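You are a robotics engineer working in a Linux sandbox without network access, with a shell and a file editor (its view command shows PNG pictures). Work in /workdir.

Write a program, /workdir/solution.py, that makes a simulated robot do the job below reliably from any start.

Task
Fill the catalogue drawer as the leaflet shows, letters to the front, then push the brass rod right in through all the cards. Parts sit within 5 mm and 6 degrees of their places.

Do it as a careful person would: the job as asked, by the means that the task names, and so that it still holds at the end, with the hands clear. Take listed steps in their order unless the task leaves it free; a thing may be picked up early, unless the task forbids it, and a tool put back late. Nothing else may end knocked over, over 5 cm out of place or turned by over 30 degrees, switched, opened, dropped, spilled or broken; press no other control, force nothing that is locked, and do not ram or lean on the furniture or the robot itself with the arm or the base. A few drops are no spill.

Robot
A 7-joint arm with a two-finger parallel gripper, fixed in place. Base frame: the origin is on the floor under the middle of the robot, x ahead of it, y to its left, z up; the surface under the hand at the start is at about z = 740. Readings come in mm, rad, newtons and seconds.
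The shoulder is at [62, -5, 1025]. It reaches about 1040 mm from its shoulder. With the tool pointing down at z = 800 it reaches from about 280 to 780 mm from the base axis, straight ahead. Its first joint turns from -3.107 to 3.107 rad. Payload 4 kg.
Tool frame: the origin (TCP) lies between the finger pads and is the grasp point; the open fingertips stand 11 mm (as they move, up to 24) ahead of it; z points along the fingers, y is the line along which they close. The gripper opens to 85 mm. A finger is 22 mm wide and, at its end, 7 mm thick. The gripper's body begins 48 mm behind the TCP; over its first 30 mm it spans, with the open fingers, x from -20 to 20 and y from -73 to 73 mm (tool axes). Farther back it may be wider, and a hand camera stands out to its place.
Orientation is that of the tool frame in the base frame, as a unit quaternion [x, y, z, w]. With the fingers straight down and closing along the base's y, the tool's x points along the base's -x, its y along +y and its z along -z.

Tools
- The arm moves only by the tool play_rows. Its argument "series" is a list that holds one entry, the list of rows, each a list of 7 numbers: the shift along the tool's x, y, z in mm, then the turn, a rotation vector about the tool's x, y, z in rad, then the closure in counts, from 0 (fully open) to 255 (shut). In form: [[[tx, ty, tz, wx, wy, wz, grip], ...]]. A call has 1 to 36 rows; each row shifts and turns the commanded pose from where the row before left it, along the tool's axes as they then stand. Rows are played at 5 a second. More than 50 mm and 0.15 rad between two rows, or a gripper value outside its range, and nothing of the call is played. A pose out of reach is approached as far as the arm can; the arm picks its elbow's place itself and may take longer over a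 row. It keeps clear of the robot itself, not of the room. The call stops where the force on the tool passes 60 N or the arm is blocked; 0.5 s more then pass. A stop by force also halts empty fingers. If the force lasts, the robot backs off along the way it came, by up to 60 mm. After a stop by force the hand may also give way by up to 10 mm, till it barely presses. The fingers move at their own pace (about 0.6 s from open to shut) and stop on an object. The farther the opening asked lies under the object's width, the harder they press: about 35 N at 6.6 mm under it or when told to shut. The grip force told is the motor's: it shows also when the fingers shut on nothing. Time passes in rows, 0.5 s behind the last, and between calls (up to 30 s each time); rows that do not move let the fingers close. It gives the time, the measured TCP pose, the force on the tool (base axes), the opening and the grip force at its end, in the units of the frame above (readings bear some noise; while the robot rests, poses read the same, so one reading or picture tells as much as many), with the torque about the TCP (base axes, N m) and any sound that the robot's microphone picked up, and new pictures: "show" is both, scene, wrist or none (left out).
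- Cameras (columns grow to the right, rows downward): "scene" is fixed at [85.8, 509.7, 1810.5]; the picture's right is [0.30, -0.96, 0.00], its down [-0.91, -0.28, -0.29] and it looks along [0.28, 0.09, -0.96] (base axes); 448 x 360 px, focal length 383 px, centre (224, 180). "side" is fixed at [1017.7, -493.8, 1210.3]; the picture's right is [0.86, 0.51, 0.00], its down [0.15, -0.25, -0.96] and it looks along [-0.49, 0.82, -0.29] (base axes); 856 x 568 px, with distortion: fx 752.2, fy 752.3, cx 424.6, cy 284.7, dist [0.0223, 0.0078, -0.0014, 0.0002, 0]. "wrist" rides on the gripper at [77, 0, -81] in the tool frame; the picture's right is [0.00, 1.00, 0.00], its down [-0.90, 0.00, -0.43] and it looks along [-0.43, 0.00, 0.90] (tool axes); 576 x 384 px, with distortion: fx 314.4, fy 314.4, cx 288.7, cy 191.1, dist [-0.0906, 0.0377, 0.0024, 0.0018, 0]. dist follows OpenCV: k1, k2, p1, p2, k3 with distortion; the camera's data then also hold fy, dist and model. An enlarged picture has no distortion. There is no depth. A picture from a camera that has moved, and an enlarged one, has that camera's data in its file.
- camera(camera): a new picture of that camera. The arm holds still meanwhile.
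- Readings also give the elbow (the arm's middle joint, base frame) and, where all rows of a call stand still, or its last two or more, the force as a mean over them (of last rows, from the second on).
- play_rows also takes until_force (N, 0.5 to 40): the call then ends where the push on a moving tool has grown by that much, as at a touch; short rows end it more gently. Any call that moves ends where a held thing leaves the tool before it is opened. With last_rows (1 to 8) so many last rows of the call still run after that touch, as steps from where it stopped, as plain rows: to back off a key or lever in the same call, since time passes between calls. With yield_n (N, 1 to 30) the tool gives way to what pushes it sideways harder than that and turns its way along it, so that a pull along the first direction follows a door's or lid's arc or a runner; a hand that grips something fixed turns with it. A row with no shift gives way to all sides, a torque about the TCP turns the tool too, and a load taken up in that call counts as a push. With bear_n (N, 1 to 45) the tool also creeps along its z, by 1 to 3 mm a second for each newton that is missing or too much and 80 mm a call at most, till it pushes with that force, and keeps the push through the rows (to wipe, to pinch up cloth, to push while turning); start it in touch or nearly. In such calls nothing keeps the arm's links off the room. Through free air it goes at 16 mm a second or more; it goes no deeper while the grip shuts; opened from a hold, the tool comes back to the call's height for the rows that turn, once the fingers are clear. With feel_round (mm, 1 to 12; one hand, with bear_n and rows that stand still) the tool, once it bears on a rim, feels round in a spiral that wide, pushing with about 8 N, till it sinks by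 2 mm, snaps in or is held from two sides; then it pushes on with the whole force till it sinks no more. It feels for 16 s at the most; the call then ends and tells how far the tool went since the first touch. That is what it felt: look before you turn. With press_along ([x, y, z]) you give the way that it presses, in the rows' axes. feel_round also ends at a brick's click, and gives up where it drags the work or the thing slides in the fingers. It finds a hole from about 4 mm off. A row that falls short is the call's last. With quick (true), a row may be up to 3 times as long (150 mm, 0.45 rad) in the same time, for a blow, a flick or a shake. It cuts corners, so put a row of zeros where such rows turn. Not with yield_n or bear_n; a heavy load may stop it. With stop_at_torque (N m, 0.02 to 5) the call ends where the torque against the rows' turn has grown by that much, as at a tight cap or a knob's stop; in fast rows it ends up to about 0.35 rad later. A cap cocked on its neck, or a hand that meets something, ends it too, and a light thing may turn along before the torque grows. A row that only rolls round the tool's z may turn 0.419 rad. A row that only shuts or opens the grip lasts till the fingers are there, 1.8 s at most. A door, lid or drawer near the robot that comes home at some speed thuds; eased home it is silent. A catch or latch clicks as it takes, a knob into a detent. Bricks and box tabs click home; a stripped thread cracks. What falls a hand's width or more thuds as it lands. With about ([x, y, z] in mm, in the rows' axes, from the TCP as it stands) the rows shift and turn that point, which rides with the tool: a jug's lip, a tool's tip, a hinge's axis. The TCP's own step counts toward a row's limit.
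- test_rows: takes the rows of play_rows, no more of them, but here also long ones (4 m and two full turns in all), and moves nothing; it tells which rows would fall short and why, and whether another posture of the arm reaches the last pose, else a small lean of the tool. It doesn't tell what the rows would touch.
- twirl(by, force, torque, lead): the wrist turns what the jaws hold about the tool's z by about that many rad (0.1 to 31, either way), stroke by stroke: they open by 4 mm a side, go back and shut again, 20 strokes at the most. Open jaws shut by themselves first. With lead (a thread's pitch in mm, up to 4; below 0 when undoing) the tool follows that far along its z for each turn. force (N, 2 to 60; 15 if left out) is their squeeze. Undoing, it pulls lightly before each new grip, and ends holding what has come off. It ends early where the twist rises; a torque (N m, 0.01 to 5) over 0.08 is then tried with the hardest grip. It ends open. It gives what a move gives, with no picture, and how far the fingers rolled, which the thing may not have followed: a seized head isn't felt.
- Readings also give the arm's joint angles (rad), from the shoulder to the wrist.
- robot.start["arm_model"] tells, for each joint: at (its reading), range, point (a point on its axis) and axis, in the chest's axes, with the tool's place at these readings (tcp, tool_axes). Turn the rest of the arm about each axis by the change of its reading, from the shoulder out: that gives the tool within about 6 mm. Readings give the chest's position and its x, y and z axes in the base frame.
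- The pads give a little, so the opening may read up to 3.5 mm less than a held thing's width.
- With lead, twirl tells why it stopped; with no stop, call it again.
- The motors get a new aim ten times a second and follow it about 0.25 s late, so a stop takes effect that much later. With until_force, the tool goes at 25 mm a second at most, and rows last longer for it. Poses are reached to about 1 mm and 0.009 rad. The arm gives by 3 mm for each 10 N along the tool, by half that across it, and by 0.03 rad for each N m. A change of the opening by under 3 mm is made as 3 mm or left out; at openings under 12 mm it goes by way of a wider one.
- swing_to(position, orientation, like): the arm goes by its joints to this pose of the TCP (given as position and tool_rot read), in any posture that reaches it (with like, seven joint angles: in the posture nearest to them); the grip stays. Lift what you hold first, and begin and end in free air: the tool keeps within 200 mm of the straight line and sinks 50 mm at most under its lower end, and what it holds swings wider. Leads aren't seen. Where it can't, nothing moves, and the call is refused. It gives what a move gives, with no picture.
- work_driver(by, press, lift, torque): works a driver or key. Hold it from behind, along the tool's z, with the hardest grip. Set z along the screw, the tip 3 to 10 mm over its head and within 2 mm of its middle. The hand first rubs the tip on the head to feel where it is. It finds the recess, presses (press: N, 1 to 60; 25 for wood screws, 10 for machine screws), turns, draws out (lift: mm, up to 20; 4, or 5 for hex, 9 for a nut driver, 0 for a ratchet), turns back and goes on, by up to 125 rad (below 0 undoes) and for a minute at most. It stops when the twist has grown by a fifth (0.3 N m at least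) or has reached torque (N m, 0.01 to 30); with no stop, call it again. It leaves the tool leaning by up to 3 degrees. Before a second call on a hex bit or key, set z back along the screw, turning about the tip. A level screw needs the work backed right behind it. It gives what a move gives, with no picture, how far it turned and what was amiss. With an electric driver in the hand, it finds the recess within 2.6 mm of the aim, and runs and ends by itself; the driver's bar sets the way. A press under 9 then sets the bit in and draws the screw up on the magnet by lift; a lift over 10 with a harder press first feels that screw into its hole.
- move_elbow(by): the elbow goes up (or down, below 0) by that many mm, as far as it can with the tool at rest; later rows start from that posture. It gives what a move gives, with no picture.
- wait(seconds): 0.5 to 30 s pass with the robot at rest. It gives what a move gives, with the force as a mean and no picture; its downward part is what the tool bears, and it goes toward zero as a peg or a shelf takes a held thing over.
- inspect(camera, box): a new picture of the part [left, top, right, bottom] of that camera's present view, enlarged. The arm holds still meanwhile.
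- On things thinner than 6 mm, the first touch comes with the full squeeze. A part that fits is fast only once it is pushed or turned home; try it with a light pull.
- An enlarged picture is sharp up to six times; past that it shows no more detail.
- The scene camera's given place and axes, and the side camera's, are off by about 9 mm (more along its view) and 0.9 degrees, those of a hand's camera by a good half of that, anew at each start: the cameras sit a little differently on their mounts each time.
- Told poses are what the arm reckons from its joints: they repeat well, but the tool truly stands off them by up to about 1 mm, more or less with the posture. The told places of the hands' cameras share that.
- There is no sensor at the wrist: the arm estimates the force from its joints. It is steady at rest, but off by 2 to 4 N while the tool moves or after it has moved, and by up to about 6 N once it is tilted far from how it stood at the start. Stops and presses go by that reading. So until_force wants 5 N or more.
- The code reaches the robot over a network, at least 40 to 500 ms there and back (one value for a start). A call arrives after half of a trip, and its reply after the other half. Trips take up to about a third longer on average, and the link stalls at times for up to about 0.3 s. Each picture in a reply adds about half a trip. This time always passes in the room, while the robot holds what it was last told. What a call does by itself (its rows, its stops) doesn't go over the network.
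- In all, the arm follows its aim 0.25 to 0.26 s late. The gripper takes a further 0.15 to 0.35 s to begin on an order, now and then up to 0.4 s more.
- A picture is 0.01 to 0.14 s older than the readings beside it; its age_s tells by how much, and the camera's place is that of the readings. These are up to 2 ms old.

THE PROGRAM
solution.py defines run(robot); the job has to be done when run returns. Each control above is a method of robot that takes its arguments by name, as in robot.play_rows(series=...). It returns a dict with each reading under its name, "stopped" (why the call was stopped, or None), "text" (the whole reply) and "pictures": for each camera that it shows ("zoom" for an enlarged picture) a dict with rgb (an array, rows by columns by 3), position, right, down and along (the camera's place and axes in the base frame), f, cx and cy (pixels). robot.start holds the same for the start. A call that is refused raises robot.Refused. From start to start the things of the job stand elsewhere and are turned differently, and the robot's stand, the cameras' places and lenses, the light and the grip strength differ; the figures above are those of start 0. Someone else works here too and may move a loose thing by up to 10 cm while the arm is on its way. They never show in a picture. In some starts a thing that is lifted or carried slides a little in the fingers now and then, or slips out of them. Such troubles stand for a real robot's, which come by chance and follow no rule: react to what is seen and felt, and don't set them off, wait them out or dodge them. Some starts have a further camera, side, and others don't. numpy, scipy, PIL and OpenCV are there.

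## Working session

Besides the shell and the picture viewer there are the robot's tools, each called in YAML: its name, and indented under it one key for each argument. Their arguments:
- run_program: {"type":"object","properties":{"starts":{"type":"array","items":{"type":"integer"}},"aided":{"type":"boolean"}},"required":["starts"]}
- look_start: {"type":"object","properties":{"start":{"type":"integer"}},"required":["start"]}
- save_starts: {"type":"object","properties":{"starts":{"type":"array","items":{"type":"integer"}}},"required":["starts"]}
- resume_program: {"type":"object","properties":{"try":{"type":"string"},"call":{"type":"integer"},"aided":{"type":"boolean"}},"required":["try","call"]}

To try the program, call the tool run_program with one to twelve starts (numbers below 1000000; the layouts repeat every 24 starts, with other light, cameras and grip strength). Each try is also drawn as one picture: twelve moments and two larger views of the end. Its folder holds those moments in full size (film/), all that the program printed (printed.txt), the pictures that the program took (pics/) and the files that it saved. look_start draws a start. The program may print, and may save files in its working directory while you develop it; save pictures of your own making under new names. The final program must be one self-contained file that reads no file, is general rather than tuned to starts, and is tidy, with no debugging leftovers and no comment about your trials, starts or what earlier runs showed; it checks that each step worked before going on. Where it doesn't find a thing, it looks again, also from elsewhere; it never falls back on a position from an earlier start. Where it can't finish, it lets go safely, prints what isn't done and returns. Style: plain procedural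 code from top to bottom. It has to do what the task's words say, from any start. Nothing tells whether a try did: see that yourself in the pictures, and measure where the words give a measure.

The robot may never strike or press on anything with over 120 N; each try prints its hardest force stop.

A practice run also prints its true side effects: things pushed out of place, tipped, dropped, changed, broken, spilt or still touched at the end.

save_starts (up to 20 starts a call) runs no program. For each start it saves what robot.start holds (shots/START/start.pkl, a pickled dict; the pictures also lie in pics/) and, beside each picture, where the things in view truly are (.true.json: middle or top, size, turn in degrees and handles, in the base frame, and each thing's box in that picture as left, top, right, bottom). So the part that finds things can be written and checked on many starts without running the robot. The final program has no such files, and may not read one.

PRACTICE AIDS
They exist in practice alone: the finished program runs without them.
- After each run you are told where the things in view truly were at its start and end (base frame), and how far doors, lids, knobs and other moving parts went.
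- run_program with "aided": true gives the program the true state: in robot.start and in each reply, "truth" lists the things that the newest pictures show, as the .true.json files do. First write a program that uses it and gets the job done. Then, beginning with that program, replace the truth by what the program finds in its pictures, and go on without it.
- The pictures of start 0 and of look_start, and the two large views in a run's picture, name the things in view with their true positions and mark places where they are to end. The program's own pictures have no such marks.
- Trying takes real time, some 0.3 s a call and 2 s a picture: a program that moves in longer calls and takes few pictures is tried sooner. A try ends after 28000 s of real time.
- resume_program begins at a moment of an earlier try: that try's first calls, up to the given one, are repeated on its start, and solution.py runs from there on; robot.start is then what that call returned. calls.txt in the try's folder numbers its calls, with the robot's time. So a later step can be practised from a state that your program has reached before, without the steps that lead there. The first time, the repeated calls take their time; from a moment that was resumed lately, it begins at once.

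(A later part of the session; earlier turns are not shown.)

```bash
cd /workdir && cat src/30_fit.py src/35_search.py
```

```text
# ---------------------------------------------------------------- fitting shapes to pictures

def snap(robot, zoom=1.0, centre=None):
    """An undistorted picture from the hand camera, enlarged round a point if one is given."""
    wide, high = arm["frame"]
    half = np.array([wide, high]) / zoom / 2
    middle = np.array([wide, high]) / 2
    if centre is not None:
        x, y, z = local(arm["pose"], centre) - CAMERA_AT
        depth = np.array([x, y, z]) @ CAMERA_ALONG
        middle = middle + arm["focal"] / depth * np.array([y, CAMERA_ALONG[0] * z - CAMERA_ALONG[2] * x])
    middle = np.clip(middle, half, [wide, high] - half)
    reply = robot.inspect(camera="wrist", box=[float(v) for v in (*(middle - half), *(middle + half))])
    return prepare(reply["pictures"]["zoom"], arm["pose"], arm["width"])


def prepare(shot, tool, width):
    u, _, v = np.linalg.svd(np.column_stack([shot["right"], shot["down"], shot["along"]]))
    return {"told": (u @ v, np.array(shot["position"], float)), "f": shot["f"], "tool": tool, "width": width,
            "carried": {name: chain(tool, pose) for name, pose in held.items()},
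            "centre": np.array([shot["cx"], shot["cy"]]) - 0.5,
            "image": cv2.GaussianBlur(shot["rgb"].astype(np.float32), (0, 0), 0.7)}


def eye(picture):
    """The camera's pose, corrected for the way it sits on its mount."""
    return chain(picture["told"], (Rotation.from_rotvec(mount[3:]).as_matrix(), mount[:3]))


def project(picture, points):
    seen = local(eye(picture), points)
    return picture["centre"] + picture["f"] * seen[..., :2] / np.maximum(seen[..., 2:], 1.0)


def behind(origin, points, pose, boxes):
    """Which points are hidden from the origin by the boxes."""
    origin, rays = local(pose, origin), (points - origin) @ pose[0]
    rays[np.abs(rays) < 1e-9] = 1e-9
    hidden = np.zeros(len(points), bool)
    for box in boxes:
        a, b = (np.array(box[0::2]) + 0.15 - origin) / rays, (np.array(box[1::2]) - 0.15 - origin) / rays
        enter, leave = np.minimum(a, b).max(1), np.maximum(a, b).min(1)
        hidden |= (enter < leave) & (enter < 1) & (leave > 0)
    return hidden


def visible(picture, points, scene, margin=6):
    origin, pixels = eye(picture)[1], project(picture, points)
    shown = (pixels > margin).all(1) & (pixels < np.array(picture["image"].shape[1::-1]) - margin).all(1)
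    shown &= ~behind(origin, points, picture["tool"], hand_boxes(picture["width"]))
    for name, pose in {**picture["carried"], **scene}.items():
        shown &= ~behind(origin, points, pose, SHAPES[name]["boxes"])
    return shown


def outline(name, pose, origin, spacing=5.0, least=3):
    """Points along a thing's edges as seen from the origin, their directions and the numbers of their edges."""
    edges = list(SHAPES[name]["edges"])
    for start, end, first, last in SHAPES[name]["rounds"]:
        side = np.cross(np.subtract(end, start), local(pose, origin) - start + 1e-3)
        side /= np.linalg.norm(side)
        edges += [(start + sign * first * side, end + sign * last * side) for sign in (1, -1)]
    start, end = np.array(edges, float).transpose(1, 0, 2)
    lengths = np.linalg.norm(end - start, axis=1)
    counts = np.maximum(least, (lengths / spacing).astype(int))
    numbers = np.repeat(np.arange(len(edges)), counts)
    shares = np.concatenate([(np.arange(count) + 0.8) / (count + 0.6) for count in counts])
    spans = (end - start)[numbers]
    return at(pose, start[numbers] + shares[:, None] * spans), spans / lengths[numbers, None] @ pose[0].T, numbers


def colours_at(picture, pixels):
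    pixels = pixels.astype(np.float32)
    return cv2.remap(picture["image"], pixels[..., 0], pixels[..., 1], cv2.INTER_LINEAR,
                     borderMode=cv2.BORDER_REPLICATE)


def match_edges(picture, name, scene, reach):
    """For each visible edge point: how far across the picture's edge lies (pixels) and how clear it is."""
    origin = eye(picture)[1]
    points, ways, _ = outline(name, scene[name], origin, *((12.0, 8) if name in picture["carried"] else ()))
    shown = visible(picture, points, scene)
    points, ways = points[shown], ways[shown]
    if len(points) < 4:
        return None
    pixels = project(picture, points)
    along = project(picture, points + ways) - pixels
    along /= np.linalg.norm(along, axis=1, keepdims=True) + 1e-9
    across = along[:, ::-1] * [-1, 1]
    scale = picture["f"] / np.linalg.norm(points - origin, axis=1)
    span = np.clip(reach * np.median(scale), 2.0, 40.0)
    steps = np.arange(-np.ceil(span) - 1.5, np.ceil(span) + 1.6, 0.5)
    line = pixels[:, None] + steps[None, :, None] * across[:, None]
    profile = np.mean([colours_at(picture, line + k * along[:, None]) for k in (-3, -1.5, 0, 1.5, 3)], axis=0)
    slope = np.linalg.norm(profile[:, 2:] - profile[:, :-2], axis=2)
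    clear = slope / (np.linalg.norm(profile[:, 1:-1], axis=2) + 45)
    steps = steps[1:-1]
    peak = (slope[:, 1:-1] >= slope[:, :-2]) & (slope[:, 1:-1] >= slope[:, 2:])
    merit = np.sqrt(clear[:, 1:-1]) * peak * np.exp(-0.5 * (steps[1:-1] / span) ** 2)
    rows, best = np.arange(len(points)), merit.argmax(1) + 1
    before, top, after = slope[rows, best - 1], slope[rows, best], slope[rows, best + 1]
    offset = steps[best] + 0.5 * np.clip(0.5 * (before - after) / np.minimum(before - 2 * top + after, -1e-6), -1, 1)
    weight = np.clip((clear[rows, best] - 0.012) / 0.05, 0, 1) * (merit.max(1) > 0)
    return {"points": points, "across": across, "offset": offset, "weight": weight, "scale": scale}


RESTING = np.array([20, 20, 1e-3, 1e-6, 1e-6, 0.2])
LEVEL = np.array([20, 20, 8, 1e-6, 1e-6, 0.2])
LOOSE = np.array([10, 10, 10, 0.15, 0.15, 0.15])
PINCHED = np.array([0.6, 0.8, 3, 0.005, 0.05, 0.005])
HELD_FAST = np.array([0.6, 0.8, 0.5, 0.005, 0.003, 0.005])
BY_KNOB = np.array([0, 0, 0, 0.025, 0, 0.03])
MOUNT_PLAY = np.array([5, 5, 9, 0.009, 0.009, 0.009])


def fit(pictures, scene, play, reaches=(4, 3, 2, 1.5, 1, 1), calibrate=False):
    """Move the things named in play, as far as their play allows, until their edges meet the pictures'.

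    The poses in scene are updated. Returns for each thing the share of its visible
    edges that is met, and the number of points that meet.
    """
    names = list(play)
    size = 6 * len(names) + 6
    spread = np.concatenate([play[name] for name in names] + [MOUNT_PLAY if calibrate else MOUNT_PLAY * 1e-6])
    moved = np.concatenate([np.zeros(size - 6), mount * calibrate])
    pads, met = shifted(pictures[0]["tool"], z=8), {}
    for reach in reaches:
        frames = {name: pads if name in pictures[0]["carried"] else (np.eye(3), scene[name][1]) for name in names}
        blocks, met = [], {name: [0.0, 1e-9] for name in names}
        for picture in pictures:
            R, origin = eye(picture)
            for index, name in enumerate(names):
                found = match_edges(picture, name, scene, reach)
                if found is None:
                    continue
                seen, across = (found["points"] - origin) @ R, found["across"]
                pull = np.column_stack([across, -(across * seen[:, :2]).sum(1) / seen[:, 2]])
                pull *= picture["f"] / seen[:, 2:]
                outside = pull @ R.T
                slopes = np.zeros((len(seen), size))
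                axes, pivot = frames[name]
                slopes[:, 6 * index:6 * index + 3] = outside @ axes
                slopes[:, 6 * index + 3:6 * index + 6] = np.cross(found["points"] - pivot, outside) @ axes
                slopes[:, -6:] = -np.column_stack([pull, np.cross(seen, pull)])
                blur = np.maximum(0.4, 0.3 * reach * found["scale"])
                blocks.append((slopes, found["offset"], found["weight"], blur))
                close = np.abs(found["offset"]) < np.maximum(1.0, 0.8 * reach * found["scale"])
                met[name][0] += (found["weight"] * close).sum()
                met[name][1] += len(seen)
        if not blocks:
            break
        slopes, offset, weight, blur = (np.concatenate(part) for part in zip(*blocks))
        slopes, change = slopes * spread, np.zeros(size)
        for widen in (3, 2, 1, 1):
            trust = weight / (1 + ((offset - slopes @ change) / (widen * blur)) ** 2) / (3 * blur) ** 2
            change = np.linalg.solve(slopes.T @ (slopes * trust[:, None]) + np.eye(size),
                                     slopes.T @ (trust * offset) - moved / spread)
        change *= spread
        moved += change
        for index, name in enumerate(names):
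            shift, twist = change[6 * index:6 * index + 6].reshape(2, 3)
            step = chain(frames[name], (Rotation.from_rotvec(twist).as_matrix(), shift))
            scene[name] = chain(step, chain(inverse(frames[name]), scene[name]))
        if calibrate:
            mount[:] += change[-6:]
    return {name: (round(float(count / total), 2), int(count)) for name, (count, total) in met.items()}


def viewpoint(target, heading, slant, distance):
    """The hand's pose for a look at the target; slant is the view's angle from straight down, along the heading."""
    R = hand_axes(heading, slant - CAMERA_LEAN)
    return R, target - R @ (CAMERA_AT + distance * CAMERA_ALONG)


# ---------------------------------------------------------------- finding things

def edge_field(image, faint=0.04):
    """Each pixel's edge as a complex number: twice its direction as the angle, its clearness (0 to 1) as the size."""
    logs = np.log(image + 14)
    grey = logs.mean(2)
    tensor, power = 0, 0
    for layer in (0.55 * grey, logs[..., 0] - logs[..., 1], logs[..., 2] - logs[..., 1]):
        slope = cv2.Sobel(layer, cv2.CV_32F, 1, 0) / 8 + 1j * cv2.Sobel(layer, cv2.CV_32F, 0, 1) / 8
        tensor, power = tensor + slope ** 2, power + np.abs(slope) ** 2
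    return (tensor / (power + faint ** 2)).astype(np.complex64)


def shift_search(pictures, name, scene, reach=21.0, swing=6.0):
    """Slide and turn a resting thing to where its edges meet the pictures' best."""
    R, p = scene[name]
    shifts = np.arange(-reach, reach + 0.1, 1.5)
    shifts = np.stack(np.meshgrid(shifts, shifts, [0.0]), -1).reshape(-1, 3)
    angles = np.arange(-swing, swing + 0.1, 1.5)
    score = np.zeros((len(angles), len(shifts)))
    for picture in pictures:
        origin = eye(picture)[1]
        points, ways, _ = outline(name, (R, p), origin)
        shown = np.flatnonzero(visible(picture, points, scene))[::2]
        if len(shown) < 4:
            continue
        points, ways = points[shown], ways[shown]
        scale = picture["f"] / np.linalg.norm(p - origin)
        shrink = min(1.0, 1.1 / scale)
        field = edge_field(cv2.resize(picture["image"], None, fx=shrink, fy=shrink, interpolation=cv2.INTER_AREA))
        field = np.pad(field, 1)
        for index, angle in enumerate(angles):
            turned = at((turn("z", angle), p), points - p)
            along = project(picture, turned + ways @ turn("z", angle).T) - project(picture, turned)
            along = along[:, 0] + 1j * along[:, 1]
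            pixels = ((project(picture, turned + shifts[:, None]) + 0.5) * shrink + 1).astype(int)
            found = field[np.clip(pixels[..., 1], 0, field.shape[0] - 1), np.clip(pixels[..., 0], 0, field.shape[1] - 1)]
            score[index] -= (found * np.conj(along / np.abs(along)) ** 2).real.sum(1)
    index, best = np.unravel_index(score.argmax(), score.shape)
    if score.max() > 0:
        scene[name] = turn("z", angles[index]) @ R, p + shifts[best]



def tints(colours):
    logs = np.log(colours + 4.0)
    return logs - logs[..., 1:2] * [1, 0, 1]


def brassiness(colours):
    """Near 0 for the table, cork and wood, and up to 0.7 for brass."""
    red, _, blue = np.moveaxis(tints(colours), -1, 0)
    return np.clip(np.minimum(-blue - 1.3 * red, 0.8 * (red - blue - 0.4)), 0, 0.7)


def knob_contrast(picture, scene, slides):
    """By how much the knob is more like brass than what lies round it, with the rod slid along by these amounts.

    None if the knob is hidden.
    """
    sight = local(scene["rod"], eye(picture)[1]) + ROD_HALF * BACK
    end = -ROD_HALF - 7 * abs(sight[1]) / np.hypot(sight[0], sight[2])
    along, across = np.linspace(end + 0.5, ROD_KNOB, 12), np.arange(-6, 7, 2)
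    parts = (lattice(across, along, [0]), lattice([-12], along, [0]), lattice([12], along, [0]),
             lattice(across, end - np.arange(0.5, 6), [0]))
    if not visible(picture, at(scene["rod"], parts[0]), without("rod", scene)).all():
        return None
    parts = [project(picture, at(scene["rod"], part + np.outer(slides, BACK)[:, None])) for part in parts]
    knob, left, right, beyond = (brassiness(colours_at(picture, part)).mean(1) for part in parts)
    return knob - 0.6 * np.maximum(left, right) - 0.4 * beyond


def slide_to_knob(pictures, scene, slides):
    """Slide the rod along its length to where its knob shows best."""
    contrasts = [knob_contrast(picture, scene, slides) for picture in pictures]
    contrasts = [contrast for contrast in contrasts if contrast is not None]
    if contrasts:
        scene["rod"] = shifted(scene["rod"], y=slides[np.argmax(sum(contrasts))])


def colour_error(pictures, name, scene):
    """How ill the thing's colours suit the pictures: about 1 where they do, and 12 at worst."""
    errors = []
    if name == "rod":
        contrasts = [knob_contrast(picture, scene, [0]) for picture in pictures]
        errors = [1 + 11 * np.clip(1 - contrast[0] / 0.3, 0, 1) ** 2 for contrast in contrasts if contrast is not None]
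    for picture in pictures:
        rows, slacks = [], []
        for points, normal, tint, slack in SHAPES[name]["patches"]:
            points, normal = at(scene[name], points), scene[name][0] @ normal
            sight = eye(picture)[1] - points[0]
            if sight @ normal < 0.17 * np.linalg.norm(sight):
                continue
            shown = visible(picture, points + 0.3 * normal, scene)
            if shown.mean() >= 0.5:
                seen = np.median(colours_at(picture, project(picture, points[shown])[None])[0], axis=0)
                shade = 1 - normal[2]
                rows.append(tints(seen) - tint - shade * np.array([0.08, -0.55, -0.08]))
                slacks.append(slack * (1 + 0.7 * shade))
        if len(rows) > 1:
            rows, slacks = np.array(rows), np.array(slacks)
            rows[:, 1] -= np.median(rows[slacks < 1.5 * slacks.min(), 1])
            shadow = np.interp(eye(picture)[1][2] - TABLE, [230, 300], [1, 0.1 if name in PACKS else 0.6])
            spread = np.array([0.1, 0.16, 0.11]) + shadow * np.array([0.06, 0.45, 0.07])
            errors += list(np.minimum(((rows / np.outer(slacks, spread)) ** 2).sum(1), 12))
    return np.mean(errors) if errors else 12.0


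def lies(name, fallen):
    """The ways in which a thing may rest: its axes, and its origin's height over the table or a board."""
    if name == "drawer":
        return [(np.eye(3), 0.0)]
    if name == "rod":
        return [(np.eye(3), 16.0), (turn("x", -ROD_SAG), 5.2)][:1 + fallen]
    half = (FOLLOWER_THICK if name == "follower" else PACK_THICK) / 2
    ways = [(np.eye(3), 0.0), (turn("x", -90), half), (turn("x", 90), half),
            (turn("y", -90), HALF_WIDE), (turn("y", 90), HALF_WIDE)]
    return ways if fallen else ways[:2 if name == "follower" else 1]


def top_view(picture, corner, size, height, scene):
    """The picture laid flat on a level plane, CELL mm a pixel, and the part of it that the scene leaves open."""
    cells = np.stack([*np.meshgrid(*(corner[k] + CELL * np.arange(size) for k in (0, 1))),
                      np.full((size, size), height)], -1)
    scale = picture["f"] / (eye(picture)[1][2] - TABLE)
    soft = {"image": cv2.GaussianBlur(picture["image"], (0, 0), 0.3 * CELL * scale)}
    sparse = cells[1::3, 1::3]
    shown = visible(picture, sparse.reshape(-1, 3), scene).reshape(sparse.shape[:2]).astype(np.uint8)
    shown = cv2.resize(cv2.erode(shown, None), (size, size), interpolation=cv2.INTER_NEAREST)
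    return colours_at(soft, project(picture, cells)), shown > 0


def top_lines(name, pose):
    """A thing's level lines as seen from above: their points, and 1 along x or -1 along y."""
    points, ways, numbers = outline(name, pose, 5000 * UP, 12)
    upper = ~behind(5000 * UP, points, pose, SHAPES[name]["boxes"]) & (points[:, 2] > 0.28 * points[:, 2].max())
    lines = [points[upper & (numbers == number)] for number in set(numbers[upper])]
    return [(line, 1 if np.ptp(line[:, 0]) > np.ptp(line[:, 1]) else -1) for line in lines
            if np.ptp(line[:, :2], axis=0).max() > 10]


def proposals(picture, name, lie, scene, count=14):
    """Poses in which the thing's upper edges, seen from above, lie on edges of the picture."""
    R, lift = lie
    lines = top_lines(name, (R, lift * UP))
    levels = [12 * round(line[0][:, 2].mean() / 12) for line in lines]
    view, camera = eye(picture)
    reach = min(560.0, 1.2 * (camera[2] - TABLE))
    corner, size, pad = (camera + view[:, 2] * (camera[2] - TABLE))[:2] - reach, int(2 * reach / CELL), int(160 / CELL)
    fields, knobs = {}, np.zeros((size + 2 * pad,) * 2, np.float32)
    if name == "rod":
        image, shown = top_view(picture, corner, size, TABLE + 6 + lift, scene)
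        knobs = np.pad(brassiness(image) * shown, pad)
        knobs = 25 * (cv2.GaussianBlur(knobs, (0, 0), 1.5) - cv2.GaussianBlur(knobs, (0, 0), 5))
    for level in set(levels):
        image, shown = top_view(picture, corner, size, TABLE + 6 + level, scene)
        field = (edge_field(image, 0.025) * shown).view(np.float32).reshape(size, size, 2)
        fields[level] = np.pad(cv2.GaussianBlur(field, (0, 0), 0.7), ((pad, pad), (pad, pad), (0, 0)))
    best, best_yaw = np.zeros((size, size), np.float32), np.zeros((size, size))
    for yaw in range(0, 360 if name in ("drawer", "rod") else 180, 2 if name == "rod" else 3):
        double = np.radians(2 * yaw)
        along = {level: field @ np.float32([-np.cos(double), -np.sin(double)]) for level, field in fields.items()}
        x, y, _ = np.round((ROD_KNOB - 11) / CELL * turn("z", yaw)[:, 1]).astype(int) + pad
        score = knobs[y:y + size, x:x + size].copy()
        for (points, way), level in zip(lines, levels):
            offsets = np.round(points @ turn("z", yaw).T / CELL).astype(int) + pad
            total = sum(along[level][y:y + size, x:x + size] for x, y, _ in offsets)
            score += np.sqrt(np.maximum(way * total, 0))
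        best_yaw[score > best] = yaw
        best = np.maximum(best, score)
    middle = R @ np.mean(np.reshape(SHAPES[name]["boxes"][0], (3, 2)), axis=1) * [1, 1, 0]
    found = []
    for _ in range(count):
        row, column = np.unravel_index(best.argmax(), best.shape)
        about = turn("z", best_yaw[row, column])
        place = np.r_[corner + CELL * np.array([column, row]), TABLE + 6 + lift]
        found.append((about @ R, place))
        if name not in ("drawer", "rod"):
            found.append((turn("z", 180) @ about @ R, place + 2 * about @ middle))
        cv2.circle(best, (int(column), int(row)), int(18 / CELL), 0, -1)
    return found


def merit(pictures, name, scene, play, reaches, strict=0.07):
    """Fit the thing to the pictures and rate the result: over 0.4 for the real thing. Strict weighs the colours."""
    share, count = fit(pictures, scene, {name: play}, reaches)[name]
    if name == "rod":
        slide_to_knob(pictures, scene, np.arange(-15, 15.1, 0.5))
    arm['dbg'] = share, count, r1(colour_error(pictures, name, scene))  #dbg
    return share * count / (count + 12) - strict * colour_error(pictures, name, scene)


def same_place(a, b):
    return np.linalg.norm(a[1] - b[1]) < 15 and angle_between(a[0], b[0]) < 10


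def glimpses(pictures, name, scene, fallen=False):
    """Poses that single pictures suggest, as (merit, pose, lift, picture), the likeliest first."""
    found = []
    for picture in pictures:
        for index, lie in enumerate(lies(name, fallen)):
            kind = ("red" if name in PACKS else name), index
            if kind not in picture:
                picture[kind] = proposals(picture, kind[0], lie, scene)
            for pose in picture[kind]:
                trial = {**scene, name: pose}
                if name == "rod":
                    slide_to_knob([picture], trial, np.arange(-15, 15.1))
                if on_table(pose[1]) and colour_error([picture], name, trial) < 7:
                    worth = merit([picture], name, trial, LEVEL, (4, 3, 2, 1.5, 1))
                    found.append((worth, trial[name], lie[1], picture))
    return sorted(found, key=lambda item: -item[0])


def along_sight(picture, pose, height):
    """The pose, moved along the camera's line of sight to this height."""
    sight = pose[1] - eye(picture)[1]
    return pose[0], pose[1] + sight * (height - pose[1][2]) / sight[2]


def settled(name, picture, pose, lift):
    """The poses, along the camera's line of sight, in which the glimpsed thing would rest on something."""
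    grounds = (TABLE,) if name == "drawer" else (BOARD,) if name == "rod" and lift > 10 else (TABLE, BOARD)
    return [along_sight(picture, pose, ground + lift) for ground in grounds]


def candidates(pictures, name, scene, fallen=False):
    """Poses that all the pictures bear out, as (merit, pose), the likeliest first."""
    found, seen = [], []
    for _, pose, lift, picture in glimpses(pictures, name, scene, fallen):
        if len(seen) == 8 or any(same_place(pose, other) for other in seen):
            continue
        seen.append(pose)
        results = []
        for start in settled(name, picture, pose, lift):
            trial = {**scene, name: start}
            results.append((merit(pictures, name, trial, RESTING, (4, 3, 2, 1.5, 1)), trial[name]))
        found.append(max(results, key=lambda item: item[0]))
    return sorted(found, key=lambda item: -item[0])
```

```bash
cd /workdir && cat src/40_table.py src/50_plan.py
```

```text
# ---------------------------------------------------------------- the table top

def cell_of(points):
    """Row and column of the chart's cell under each point."""
    cells = np.clip(np.round((points[..., :2] - SHOULDER[:2]) / CHART_CELL).astype(int) + CHART_HALF, 0, 2 * CHART_HALF)
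    return cells[..., 1], cells[..., 0]


def paint(chart, points, value):
    """Fill the outline of the points, as seen from above."""
    cv2.fillConvexPoly(chart, cv2.convexHull(np.int32(np.column_stack(cell_of(points)[::-1]))), float(value))


def corners(box, pose):
    return at(pose, lattice(box[0:2], box[2:4], box[4:6]))


def extent(name, pose):
    return np.vstack([corners(box, pose) for box in SHAPES[name]["boxes"]])


def distance_from(mask):
    return cv2.distanceTransform((~mask).astype(np.uint8), cv2.DIST_L2, 5) * CHART_CELL


def shrunk(mask, size):
    """The mask without those parts that are too narrow for a disc of this radius."""
    return distance_from(distance_from(~mask) > size) <= size


def inside_outline(mask):
    filled = np.zeros(mask.shape, np.uint8)
    return cv2.fillConvexPoly(filled, cv2.convexHull(cv2.findNonZero(mask.astype(np.uint8))), 1) > 0


def largest_part(mask):
    _, labels, sizes, _ = cv2.connectedComponentsWithStats(mask.astype(np.uint8), connectivity=4)
    return labels == 1 + np.argmax(np.r_[sizes[1:, cv2.CC_STAT_AREA], 0])


def chart_table(pictures):
    """Chart the bare green top, the low things on it, the leaflet and the limits of the room."""
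    steps = CHART_CELL * np.arange(-CHART_HALF, CHART_HALF + 1)
    cells = lattice(SHOULDER[0] + steps, SHOULDER[1] + steps, [TABLE])
    shape = (len(steps), len(steps))
    warmth = np.full(shape, np.inf)
    for picture in pictures:
        tint = tints(colours_at(picture, project(picture, cells).reshape(*shape, 2)))
        shown = visible(picture, cells, things).reshape(shape)
        warmth[shown] = np.minimum(warmth, tint @ [1, 0, 0.35] + (tint[..., 1] > 5.48))[shown]
    seen = np.isfinite(warmth)
    round_drawer = warmth[cell_of(at(things["drawer"], lattice([-95, -88, 88, 95], range(-90, 90, 10), [0])))]
    green = warmth < np.percentile(np.minimum(round_drawer, 9), 35) + 0.075
    under, boards = np.zeros(shape, np.uint8), np.zeros(shape, np.uint8)
    for name, pose in things.items():
        points = extent(name, pose)
        if points[:, 2].min() < TABLE + 3:
            paint(under, points, 1)
        elif name in PACKS:
            paint(boards, corners((-170, 170, -48, 48, 0, 0), pose), 1)
    green = shrunk(green, 5)
    beside = (distance_from(under > 0) < 10) | (~seen & (distance_from(under > 0) < 40) & (boards == 0))
    free = largest_part(~shrunk(~(green | beside), 11))
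    top = inside_outline(free & green)
    leaflet = largest_part(seen & ~free & (boards == 0) & (distance_from(~top) > 20))
    leaflet = inside_outline(leaflet | (seen & ~free & (distance_from(leaflet) < 20)))
    far = np.hypot(*np.meshgrid(steps, steps))
    front = cells[(top & (far < far[top].min() + 12)).ravel()].mean(0) - SHOULDER
    room = np.zeros(shape, np.uint8)
    edge = cells[(distance_from(top) < 25).ravel()]
    paint(room, np.vstack([edge, edge - front]), 1)
    room = (room > 0) | (far < 450)
    relief = np.where(free, TABLE, TABLE + 32.0) + np.minimum(2.5 * distance_from(~leaflet), 260)
    table.update(top=distance_from(top) < 40, free=free, clutter=shrunk(top & ~free, 11),
                 relief=np.where(room, relief, 3000).astype(np.float32))


def on_table(place):
    return "top" not in table or table["top"][cell_of(place)]


def relief_with(scene):
    """The height of the table and of the things on it, each a little enlarged."""
    relief = table["relief"].copy()
    parts = [corners(box, pose) for name, pose in scene.items() for box in SHAPES[name]["boxes"]]
    for points in sorted(parts, key=lambda points: points[:, 2].max()):
        paint(relief, points, points[:, 2].max())
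    return cv2.dilate(np.maximum(relief, table["relief"]), None)


def finger_points(width):
    inner, tip = width / 2, tip_ahead(width)
    points = np.vstack([lattice([-11, 0, 11], [inner, inner + 7], [tip]),
                        lattice([-11, 0, 11], [inner, inner + 12.5], [tip - 7, tip - 21, tip - 35])])
    return np.vstack([points, points * [1, -1, 1]])


def body_points(width):
    """Points on the rest of the hand: links, camera, the box opposite it and the wrist."""
    inner, round_ = width / 2, np.radians(np.arange(0, 360, 45))
    return np.vstack([lattice([-19, 19], np.linspace(-inner - 27, inner + 27, 7), [tip_ahead(width) - 44]),
                      lattice([-20, 20], [-min(inner + 45, 73), min(inner + 45, 73)], [-58]),
                      lattice([-20, 20], [-28, -9, 9, 28], [-48]),
                      lattice([60, 72, 84, 96], [-28, -9, 9, 28], [-68]), lattice([-58], [-28, -9, 9, 28], [-72, -110]),
                      *(np.column_stack([50 * np.cos(round_), 50 * np.sin(round_), [z] * 8]) for z in (-110, -310))])


def spare_height(poses, points, relief):
    """For one or many poses of the hand: how far the lowest of its points stays above the relief."""
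    points = points @ np.swapaxes(poses[0], -1, -2) + poses[1][..., None, :]
    return (points[..., 2] - relief[cell_of(points)]).min(-1)


def spare_reach(poses):
    """For one or many poses of the hand: how far, in mm, the arm stays from its limits."""
    fingers = poses[0][..., 2]
    wrist = poses[1] - WRIST_BACK * fingers - SHOULDER
    far = np.linalg.norm(wrist, axis=-1)
    drop = np.arccos(np.clip((far ** 2 + FOREARM ** 2 - UPPER_ARM ** 2) / (2 * far * FOREARM), -1, 1))
    slope, side = np.arcsin(wrist[..., 2] / far) - drop, np.arctan2(wrist[..., 1], wrist[..., 0])
    forearm = np.stack([np.cos(slope) * np.cos(side), np.cos(slope) * np.sin(side), np.sin(slope)], -1)
    bend = np.degrees(np.arccos(np.clip((forearm * fingers).sum(-1), -1, 1)))
    return np.minimum(np.minimum(722 - far, far - 255), 4 * (117 - bend))


# ---------------------------------------------------------------- planning

def grip_pose(R, contact, depth, width):
    """The hand's pose with its fingertips this far past the contact, once it has shut to this width."""
    return R, np.array(contact, float) + (depth - tip_ahead(width)) * R[:, 2]


def push_pose(face, height):
    """In the drawer's frame: the open fingers' edges against a pack's back, this far above the floor."""
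    R = hand_axes(-90, 13)
    return R, np.array([0, face, FLOOR + height]) - R @ [-11, 0, tip_ahead(50)]


def rod_grip(lying=False):
    """In the rod's frame: the shaft in the fingertips, and the camera on the side of the rod's tip."""
    pitch, depth = (ROD_SAG, 3.6) if lying else (10, 11)
    return grip_pose(hand_axes(-90, -pitch), (0, ROD_HALF - 91, 0), depth, 5)


def knob_push(depth):
    """In the drawer's frame: the shut fingers' edges against the knob of a rod that is this far in."""
    R = hand_axes(-90, -3)
    return R, np.array([0, FRONT_OUT + depth - 2 * ROD_HALF, 6]) - R @ [11, 0, tip_ahead(0)]


def rod_at(depth):
    """In the drawer's frame: the rod with its tip this far in."""
    return np.eye(3), np.array([0, FRONT_OUT + depth - ROD_HALF, HOLE_HIGH])


def without(name, scene=things):
    return {other: pose for other, pose in scene.items() if other != name}


def chain_all(poses, pose):
    return poses[0] @ pose[0], poses[0] @ pose[1] + poses[1]


def footprint(margin=0.0):
    """Points that cover the drawer's underside."""
    return lattice(np.linspace(-75.5 - margin, 75.5 + margin, 14), np.linspace(FRONT_OUT - margin, BACK_OUT + margin, 17), [0])


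def drawer_margins(poses):
    """For many poses of the drawer: about the least room, in mm, that any later step would have."""
    def least(chart, points):
        return chart[cell_of(points @ np.swapaxes(poses[0], 1, 2) + poses[1][:, None])].min(1)

    lane = lattice([0], np.arange(FRONT_OUT - 250, FRONT_OUT, 10), [0])
    push = chain_all(poses, push_pose(FRONT_IN + 5 * PACK_THICK + 22, 10))
    room, aside = distance_from(~table["free"]) - 3 * distance_from(table["free"]), distance_from(table["clutter"])
    margins = np.array([least(room, footprint()), least(aside, footprint()) - 20, least(aside, lane) - 28,
                        spare_reach(push), spare_reach(chain_all(poses, knob_push(50))) - 15,
                        spare_height(push, body_points(50), relief_with({})) / 2.5])
    return -4 * np.logaddexp.reduce(-margins / 4)


def drawer_place():
    """A place for the drawer with room and reach for every step, and its margin in mm."""
    middle = azimuth(things["drawer"][1])
    choices = lattice(middle + np.arange(-20, 20.1, 1), np.arange(440, 621, 8), np.arange(-44, 45, 4))
    side, far, skew = choices.T
    places = np.column_stack([SHOULDER[0] + far * np.cos(np.radians(side)), SHOULDER[1] + far * np.sin(np.radians(side)),
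                              np.full(len(far), TABLE)])
    axes = Rotation.from_rotvec(np.outer(np.radians(side + skew - 90), UP)).as_matrix()
    margins = drawer_margins((axes, places))
    best = np.argmax(np.minimum(margins, 20) - 0.05 * np.abs(skew) + 0.02 * far)
    return (axes[best], places[best]), margins[best]


def drawer_plans(goal, heading):
    """The ways to carry the drawer to the goal by a side wall, as (cost, grip, route), with the hand at this heading."""
    start, bare = things["drawer"], relief_with(without("drawer"))
    choices = lattice(range(-30, 31, 10), [-67.5, 67.5], [-35, -15, 10, 35])
    poses = [grip_pose(hand_axes(heading, pitch), (x, y, RIM), 30, 8) for pitch, x, y in choices]
    R, p = (np.array(part) for part in zip(*poses))
    ways = (R, p), np.full(len(p), 35), np.full(len(p), 8), np.abs(choices[:, 2] + 15) / 25
    rolls = [nearest_angle(bearing(pose[0][:, 0]) + heading - azimuth(pose[1]) - 180) for pose in (start, goal)]
    swing = rolls[1] - rolls[0] + azimuth(goal[1]) - azimuth(start[1])
    costs = np.abs(rolls).sum() / 60 + sum(grip_costs(ways, pose, (relief_with({**things, "drawer": pose}), bare))
                                           for pose in (start, goal))
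    inward = -turn("z", azimuth(goal[1]))[:, 0]
    for pivot in (point + drawn * inward for point in np.linspace(start[1], goal[1], 7) for drawn in (0, 40, 80)):
        route = ([(start[0], point) for point in np.linspace(start[1], pivot, 6)]
                 + [(turn("z", angle) @ start[0], pivot) for angle in np.linspace(0, swing, 25)]
                 + [(goal[0], point) for point in np.linspace(pivot, goal[1], 6)])
        heights = np.array([bare[cell_of(at(pose, footprint(3)))] for pose in route]) - TABLE
        route = [raised(pose, min(heights.max() + 10, 125)) for pose in route]
        reach = np.min([spare_reach((pose[0] @ R, at(pose, p))) for pose in route], axis=0)
        total = np.where(reach > 6, costs, np.inf) + (heights.max() + heights.mean()) / 30
        yield total.min() + np.linalg.norm(pivot - goal[1]) / 500, poses[np.argmin(total)], route


def drawer_plan(goal):
    """A grip and a route that bring the drawer to the goal or, failing that, part of the way."""
    R, p = things["drawer"]
    swing = nearest_angle(bearing(goal[0][:, 0]) - bearing(R[:, 0]))
    steps = [(turn("z", turned * swing) @ R, p + gone * (goal[1] - p))
             for gone in (1, 0.7, 0.4) for turned in (1, 0.5, 0)]
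    for step in [goal] + [step for step in steps if table["free"][cell_of(at(step, footprint(4)))].all()]:
        cost, grip, route = min((plan for heading in (-90, 90) for plan in drawer_plans(step, heading)),
                                key=lambda plan: plan[0])
        if np.isfinite(cost):
            log('drawer plan', r1(cost), step is goal, r1(grip[1]), r1(grip[0][:, 2]), 'lift', r1(route[0][1][2] - TABLE))  #dbg
            return grip, route
    raise Trouble("the drawer stands where the hand cannot take it")


def place_in_drawer(name):
    """In the drawer's frame: where a pack or the follower belongs."""
    index = list(PACKS).index(name) if name in PACKS else len(PACKS)
    half = (PACK_THICK if name in PACKS else FOLLOWER_THICK) / 2
    return np.eye(3), np.array([0, FRONT_IN + index * PACK_THICK + half, FLOOR])


def grips(name):
    """The ways to hold a pack or the follower: poses in its frame, openings, held widths and costs."""
    half, high = (PACK_THICK / 2, PACK_HIGH) if name in PACKS else (FOLLOWER_THICK / 2, FOLLOWER_HIGH)
    ways = []
    for pitch in range(-60, 61, 5):
        sine, cosine = abs(np.sin(np.radians(pitch))), np.cos(np.radians(pitch))
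        if name == "follower" and abs(pitch) <= 30:
            ways += [(grip_pose(hand_axes(heading, pitch), (0, 0, 93), 12, 22), 45, 22,
                      0.3 * abs(np.sin(np.radians(heading + 90)))) for heading in range(0, 360, 15)]
        for heading, x in ((heading, x) for heading in (0, 180) for x in (-38, 0, 38)):
            R = hand_axes(heading, pitch)
            deep = 29 if name in PACKS and PACKS[name][0] else 25
            ways.append((grip_pose(R, (x, 0, high - deep + 11 * sine + 10 * cosine), 10, 2 * half), 2 * half + 28,
                         2 * half, abs(x) / 15))
            for side, lowest in ((side, lowest) for side in (-90, 90) for lowest in (3, 14.5) if lowest < half):
                contact = turn("x", side) @ [x, 0, lowest + 11 * sine - half] + [0, 0, high / 2]
                ways.append((grip_pose(turn("x", side) @ R, contact, 0, high), 85, high, 1 + abs(x) / 40 + lowest / 15))
    body, top = np.reshape(SHAPES[name]["boxes"][0], (3, 2)), np.reshape(SHAPES[name]["boxes"][-1], (3, 2))
    top[2, 0] = high

    def touches(box, points, margin):
        return ((points > box[:, 0] - margin) & (points < box[:, 1] + margin)).all(1).any()

    ways = [way for way in ways
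            if not any(touches(box, at(way[0], body_points(way[2])[14:]), 6) for box in (body, top))
            and not (way[1] == 85 and touches(top, at(way[0], finger_points(way[2] + 2)), 7))]
    poses, openings, widths, costs = zip(*ways)
    return tuple(np.array(part) for part in zip(*poses)), np.array(openings), np.array(widths), np.array(costs)


def grip_costs(ways, pose, relief, in_drawer=False):
    """What each way to hold a thing costs with the thing in this pose; infinite where it is not possible."""
    R, p = pose[0] @ ways[0][0], at(pose, ways[0][1])
    lean, reach = np.degrees(np.arccos(np.clip(-R[:, 2, 2], -1, 1))), spare_reach((R, p))
    costs = np.full(len(p), np.inf)
    for opening in set(ways[1]):
        some = np.flatnonzero((ways[1] == opening) & (lean < (26 if in_drawer else 61)) & (reach > 6))
        if in_drawer and opening > 50:
            continue
        hands = R[some], p[some]
        fingers = spare_height(hands, finger_points(34 if in_drawer else opening - 1), relief[1])
        body = spare_height(hands, body_points(opening)[14 * in_drawer:], relief[0])
        clear = (body > 3) & ((fingers > 1) | (in_drawer and opening == 50))
        cost = (lean[some] / 30) ** 2 + 1.5 * np.exp(-reach[some] / 12) + 2 * np.exp(-np.maximum(body, 0) / 8)
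        wrist = hands[1] - WRIST_BACK * hands[0][:, :, 2] - SHOULDER
        wound = -(wrist[:, :2] * hands[0][:, :2, 0]).sum(1) / np.hypot(wrist[:, 0], wrist[:, 1])
        cost += np.maximum(np.abs(bearing(wrist.T)) - 80, 0) / 6 + 15 * np.maximum(wound - 0.75, 0)
        costs[some[clear]] = (cost + ways[3][some] / 2 + 5 * np.abs(R[some, 2, 1]))[clear]
    return costs


def resting_places(name, relief, near):
    """Poses in which a thing could be set down on the bare table, the nearest first."""
    room = distance_from(relief > TABLE + 1)
    spots = [SHOULDER * [1, 1, 0] + far * turn("z", side)[:, 0]
             for far in range(440, 800, 30) for side in np.arange(-90, 150, 3.0)]
    spots = [spot for spot in spots if all(np.linalg.norm(spot[:2] - place[:2]) > 70 for place in table["tried"])]
    places = []
    for R, lift in lies(name, True):
        outer = extent(name, (R, np.zeros(3)))
        low, high = outer.min(0), outer.max(0)
        under = lattice(np.linspace(low[0], high[0], 7), np.linspace(low[1], high[1], 7), [0])
        for yaw in range(0, 360, 15):
            places += [(turn("z", yaw) @ R, spot + (TABLE + lift) * UP) for spot in spots if room[cell_of(spot)] > 18
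                       and room[cell_of(under @ turn("z", yaw).T + spot)].min() > 18]
    places.sort(key=lambda place: np.linalg.norm(place[1] - near))
    return places[:2500]


def place_aside(name, opening):
    """Where the held thing is best set down, as it is held now."""
    relief, (R, p) = relief_with(things), inverse(held[name])
    way = (R[None], p[None]), np.array([opening]), None, np.zeros(1)
    places = resting_places(name, relief, arm["pose"][1])
    costs = [grip_costs(way, place, (relief, relief))[0] + np.linalg.norm(place[1] - arm["pose"][1]) / 300
             for place in places]
    if not np.isfinite(costs).any():
        raise Trouble(f"there is no room to set the {name} down")
    return places[np.argmin(costs)]


def choose_grip(name):
    """How to take a thing next: the grip, the opening, the width, and a place to set it down if it needs a new grip."""
    ways = grips(name)
    relief = relief_with(without(name))
    relief = relief, np.where(relief == TABLE + 32, BOARD, relief)
    here = grip_costs(ways, things[name], relief)
    direct = to_go = grip_costs(ways, chain(things["drawer"], place_in_drawer(name)), relief, True)
    rest = None
    if (here + direct).min() > 6:
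        places = resting_places(name, relief[0], things[name][1])
        costs = np.array([grip_costs(ways, place, relief) + np.linalg.norm(place[1] - things[name][1]) / 300
                          for place in places]).reshape(-1, len(here))
        for _ in range(2 if places else 0):
            via = costs + (costs + to_go).min(1, keepdims=True) + 4
            to_go = np.minimum(direct, via.min(0))
    best = np.argmin(here + to_go)
    if np.isinf(here[best] + to_go[best]):
        raise Trouble(f"the {name} lies where the hand cannot take it")
    if to_go[best] < direct[best]:
        rest = places[np.argmin(via[:, best])]
    log('  grip', name, 'cost', r1(here[best]), r1(to_go[best]), r1(direct[best]), 'open', ways[1][best], 'lean', r1(np.degrees(np.arccos(min(1, -(things[name][0] @ ways[0][0][best])[2, 2])))), 'rest', rest and (r1(rest[1], 0), r1(rest[0][:, 2])))  #dbg
    return (ways[0][0][best], ways[0][1][best]), ways[1][best], ways[2][best], rest
```

```bash
cd /workdir && cat src/60_look.py
```

```text
# ---------------------------------------------------------------- looking

def look_at(robot, target, views, distance):
    """Pictures of a place; a view is a heading, counted from the way out from the robot, and a slant."""
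    pictures = []
    for heading, slant in views:
        pose = overhead(viewpoint(target, azimuth(target) + heading, slant, distance))
        for _ in range(40):
            if "relief" not in table or spare_height(pose, body_points(85), table["relief"]) > 15:
                break
            pose = pose[0], pose[1] + 0.03 * (SHOULDER + 450 * turn("z", table["bearing"])[:, 0] - pose[1])
        travel(robot, pose, width=None if held else 85)
        pictures.append(snap(robot))
    return pictures


def survey(robot, views):
    """Pictures of the whole working area, which the fixed camera is aimed at."""
    pictures = []
    for side, far, heading, slant in views:
        target = np.r_[(SHOULDER + far * turn("z", table["bearing"] + side)[:, 0])[:2], TABLE]
        pictures += look_at(robot, target, [(heading, slant)], 495)
    return pictures


def calibrate(robot):
    """Find the drawer, and from several views of it how the hand camera sits on its mount."""
    pictures = []
    for views in SURVEYS:
        pictures += survey(robot, views)
        found = glimpses(pictures, "drawer", {})
        if found and found[0][0] > 0.5:
            break
    else:
        raise Trouble("the drawer was not found")
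    drawer = along_sight(found[0][3], found[0][1], TABLE)
    across = turn("z", azimuth(drawer[1]))
    for side, heading in ((1, 100), (-1, 260)):
        pictures += look_at(robot, drawer[1] + across @ [-70, 110 * side, 0], [(heading, 15)], 400)
    pictures += look_at(robot, drawer[1] + 40 * UP, [(180, 8)], 230)
    rows, places = [np.hstack([np.eye(3) / 8, np.zeros((3, 2))])], [np.zeros(3)]
    for picture in pictures:
        trial = {"drawer": drawer}
        shift_search([picture], "drawer", trial, 30)
        if merit([picture], "drawer", trial, LEVEL, (6, 4, 3, 2, 1.5, 1)) > 0.55:
            rows.append(np.hstack([eye(picture)[0], -np.eye(3)[:, :2]]) / 2)
            places.append((TABLE * UP - trial["drawer"][1]) / 2)
    if len(rows) > 2:
        solved = np.linalg.lstsq(np.vstack(rows), np.concatenate(places), rcond=None)[0]
        mount[:3] += solved[:3]
        drawer = drawer[0], np.r_[solved[3:], TABLE]
    things["drawer"] = drawer
    if fit(pictures, things, {"drawer": RESTING}, (8, 6, 5, 4, 3, 2, 1.5, 1, 1), True)["drawer"][0] < 0.6:
        raise Trouble("the views of the drawer do not agree")
    log('calibrated', r1(mount[:3]), r1(mount[3:] * 1e3), len(rows))  #dbg
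    return [{key: value for key, value in picture.items() if isinstance(key, str)} for picture in pictures]


def find_near(robot, name, place, distance):
    """Look for a thing round a place, from three sides. True if it is there."""
    target = np.r_[place[:2], TABLE + 30]
    slant = 28 if name == "rod" else 10
    pictures = look_at(robot, target, [(250, slant), (110, slant), (20, 30)], distance)
    for fallen in (False, True):
        found = candidates(pictures, name, things, fallen)
        log('  near', name, fallen, [(r1(w, 2), r1(p[1], 0), r1(bearing(p[0][:, 0]), 0)) for w, p in found[:3]])  #dbg
        if found and found[0][0] > (0.42 if name == "rod" else 0.5):
            things[name] = found[0][1]
            return True
    return False


def find(robot, name, pictures=()):
    """Look for a thing where it was last seen, then all over the table."""
    if name in things and find_near(robot, name, things.pop(name)[1], 330):
        return
    for views in SURVEYS:
        pictures, tried = pictures or survey(robot, views), []
        for fallen in (False, True):
            found = candidates(pictures, name, things, fallen)
            log('  wide', name, fallen, [(r1(w, 2), r1(p[1], 0)) for w, p in found[:3]])  #dbg
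            for worth, pose in found[:2]:
                if worth > (0.05 if name == "rod" else 0.33) and all(np.linalg.norm(pose[1] - place) > 60 for place in tried):
                    tried.append(pose[1])
                    if find_near(robot, name, pose[1], 290):
                        return
        pictures = ()
    raise Trouble(f"the {name} was not found")


def take_stock(robot):
    """Find the drawer, the packs and, if it shows, the follower, and chart the table."""
    pictures = calibrate(robot)
    for name in [*PACKS, "follower"]:
        found = candidates(pictures, name, things)
        log(' stock', name, [(r1(w, 2), r1(p[1], 0), r1(bearing(p[0][:, 0]), 0)) for w, p in found[:2]])  #dbg
        if found and found[0][0] > 0.58 and all(name == "follower" or worth < found[0][0] - 0.12 or same_place(pose, found[0][1])
                                                for worth, pose in found):
            things[name] = found[0][1]
    fit(pictures, things, {name: RESTING for name in things}, (2, 1.5, 1, 1), True)
    chart_table(pictures)
    for name in PACKS:
        if name not in things:
            find(robot, name, pictures)
            chart_table(pictures)


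def still_there(picture, name, scene):
    """Place a resting thing anew from one picture, by its edges. True if it shows about where it was."""
    trials = [dict(scene), dict(scene)]
    shift_search([picture], name, trials[1])
    worths = [merit([picture], name, trial, RESTING, (3, 2, 1.5, 1, 1), 0) for trial in trials]
    log('  there', name, r1(worths, 2), arm['dbg'], rel(scene[name], trials[np.argmax(worths)][name]))  #dbg
    if max(worths) > 0.44:
        scene[name] = trials[int(worths[1] > worths[0] + 0.03)][name]
    return max(worths) > 0.44


def view_drawer(robot, hand, width=None):
    """Go to a pose that is given in the drawer's frame, and place the drawer anew from there.

    Returns the picture, or None if the hand did not get there.
    """
    for searched in (False, True):
        if not travel(robot, within_reach(chain(things["drawer"], hand)), width=width):
            return None
        picture = snap(robot)
        if still_there(picture, "drawer", things) or searched:
            return picture
        find(robot, "drawer")


def in_hand(picture, name):
    """Find out how far the held thing has sunk or turned between the pads. True if it shows."""
    pads = shifted(arm["pose"], z=8)
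    down = local((pads[0], np.zeros(3)), -UP) * [1, 0, 1]
    down /= np.linalg.norm(down)
    before = chain(inverse(pads), chain(arm["pose"], held[name]))
    by_knob = name == "follower" and arm["width"] < 25
    slips = lattice(range(0, 26, 5), [0, -7, 7, -14, 14, -22, 22], [0])
    if by_knob:
        slips = lattice([0, 5, 10], [0, -7, 7, -14, 14], [0, -5, 5, -11, 11, -18, 18])
    best = -9, None
    for (sunk, turned, twisted), play, bonus in [((0, 0, 0), HELD_FAST, 0.08)] + [(slip, PINCHED, 0) for slip in slips]:
        slipped = chain((turn("y", turned), sunk * down), (before[0] @ turn("z", twisted), before[1]))
        trial, play = {**things, name: chain(pads, slipped)}, play + by_knob * BY_KNOB
        share, count = fit([picture], trial, {name: play}, (4, 3, 2, 1.5, 1, 0.7))[name]
        R, shift = chain(chain(inverse(pads), trial[name]), inverse(before))
        odd = np.linalg.norm(shift - max(0.0, shift @ down) * down)
        worth = share * count / (count + 12) + bonus - 0.004 * angle_between(np.eye(3), R) - 0.02 * odd
        if worth > best[0]:
            best = worth, trial[name]
    log('  in hand', name, r1(best[0], 2), rel(held[name], chain(inverse(arm["pose"]), best[1])))  #dbg
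    if best[0] > 0.35:
        held[name], picture["carried"][name] = chain(inverse(arm["pose"]), best[1]), best[1]
    return best[0] > 0.35


def shaft_point(picture, pose, along):
    """A point of the rod's axis, from the shaft's place and width in an enlarged picture; None if it is unclear."""
    across = np.arange(-6, 6.01, 0.03)
    strip = lattice(across, along + np.linspace(-1.5, 1.5, 25), [0]).reshape(25, -1, 3)
    pixels = project(picture, at(pose, strip))
    if pixels[..., 1].min() < 2 or pixels[..., 1].max() > len(picture["image"]) - 3:
        return None
    yellow = tints(colours_at(picture, pixels).mean(0)) @ [1, 0, -1]
    slope, across = yellow[4:] - yellow[:-4], across[2:-2]
    edges = []
    for way in (1, -1):
        rise, places = way * slope[::way], across[::way]
        first = np.argmax(rise > 0.12)
        peak = first + np.argmax(rise[first:first + 12])
        foot = np.flatnonzero(rise[:peak] < rise[peak] / 2)
        if not first or not len(foot):
            return None
        edges.append(np.interp(rise[peak] / 2, rise[foot[-1]:foot[-1] + 2], places[foot[-1]:foot[-1] + 2]))
    if not 3.6 < edges[1] - edges[0] < 7.5:
        return None
    origin = eye(picture)[1]
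    sight = at(pose, [np.mean(edges), along, 0]) - origin
    apparent = 5.08 + 0.2 * abs(sight @ pose[0][:, 1]) / np.linalg.norm(sight)
    return origin + sight * apparent / np.ptp(edges)


def rod_in_hand(robot):
    """Find out how the held rod's free end lies, from above. True if it can be led into the hole like that."""
    pose, points = chain(arm["pose"], held["rod"]), []
    for middle in (48, 68, 88):
        picture = snap(robot, 6, at(pose, [0, middle, 0]))
        points += [shaft_point(picture, pose, along) for along in middle + np.arange(-9, 9.1, 3)]
    points = local(pose, np.reshape([point for point in points if point is not None], (-1, 3)))
    log('  shaft', r1(points.T))  #dbg
    if len(points) < 8:
        return False
    rise, height = theilslopes(points[:, 2], points[:, 1] - ROD_HALF, method="joint")[:2]
    drift, side = theilslopes(points[:, 0], points[:, 1] - ROD_HALF, method="joint")[:2]
    if abs(np.median(points[:, 2])) < 1.5:
        rise = height = 0.0
    R = turn("z", -np.degrees(drift)) @ turn("x", np.degrees(rise))
    log('  rod tip', r1([side, height]), r1(np.degrees([drift, rise])))  #dbg
    held["rod"] = chain(held["rod"], (R, [side, ROD_HALF, height] - ROD_HALF * R[:, 1]))
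    return -0.2 < held["rod"][0][2, 1] < 0.35
```

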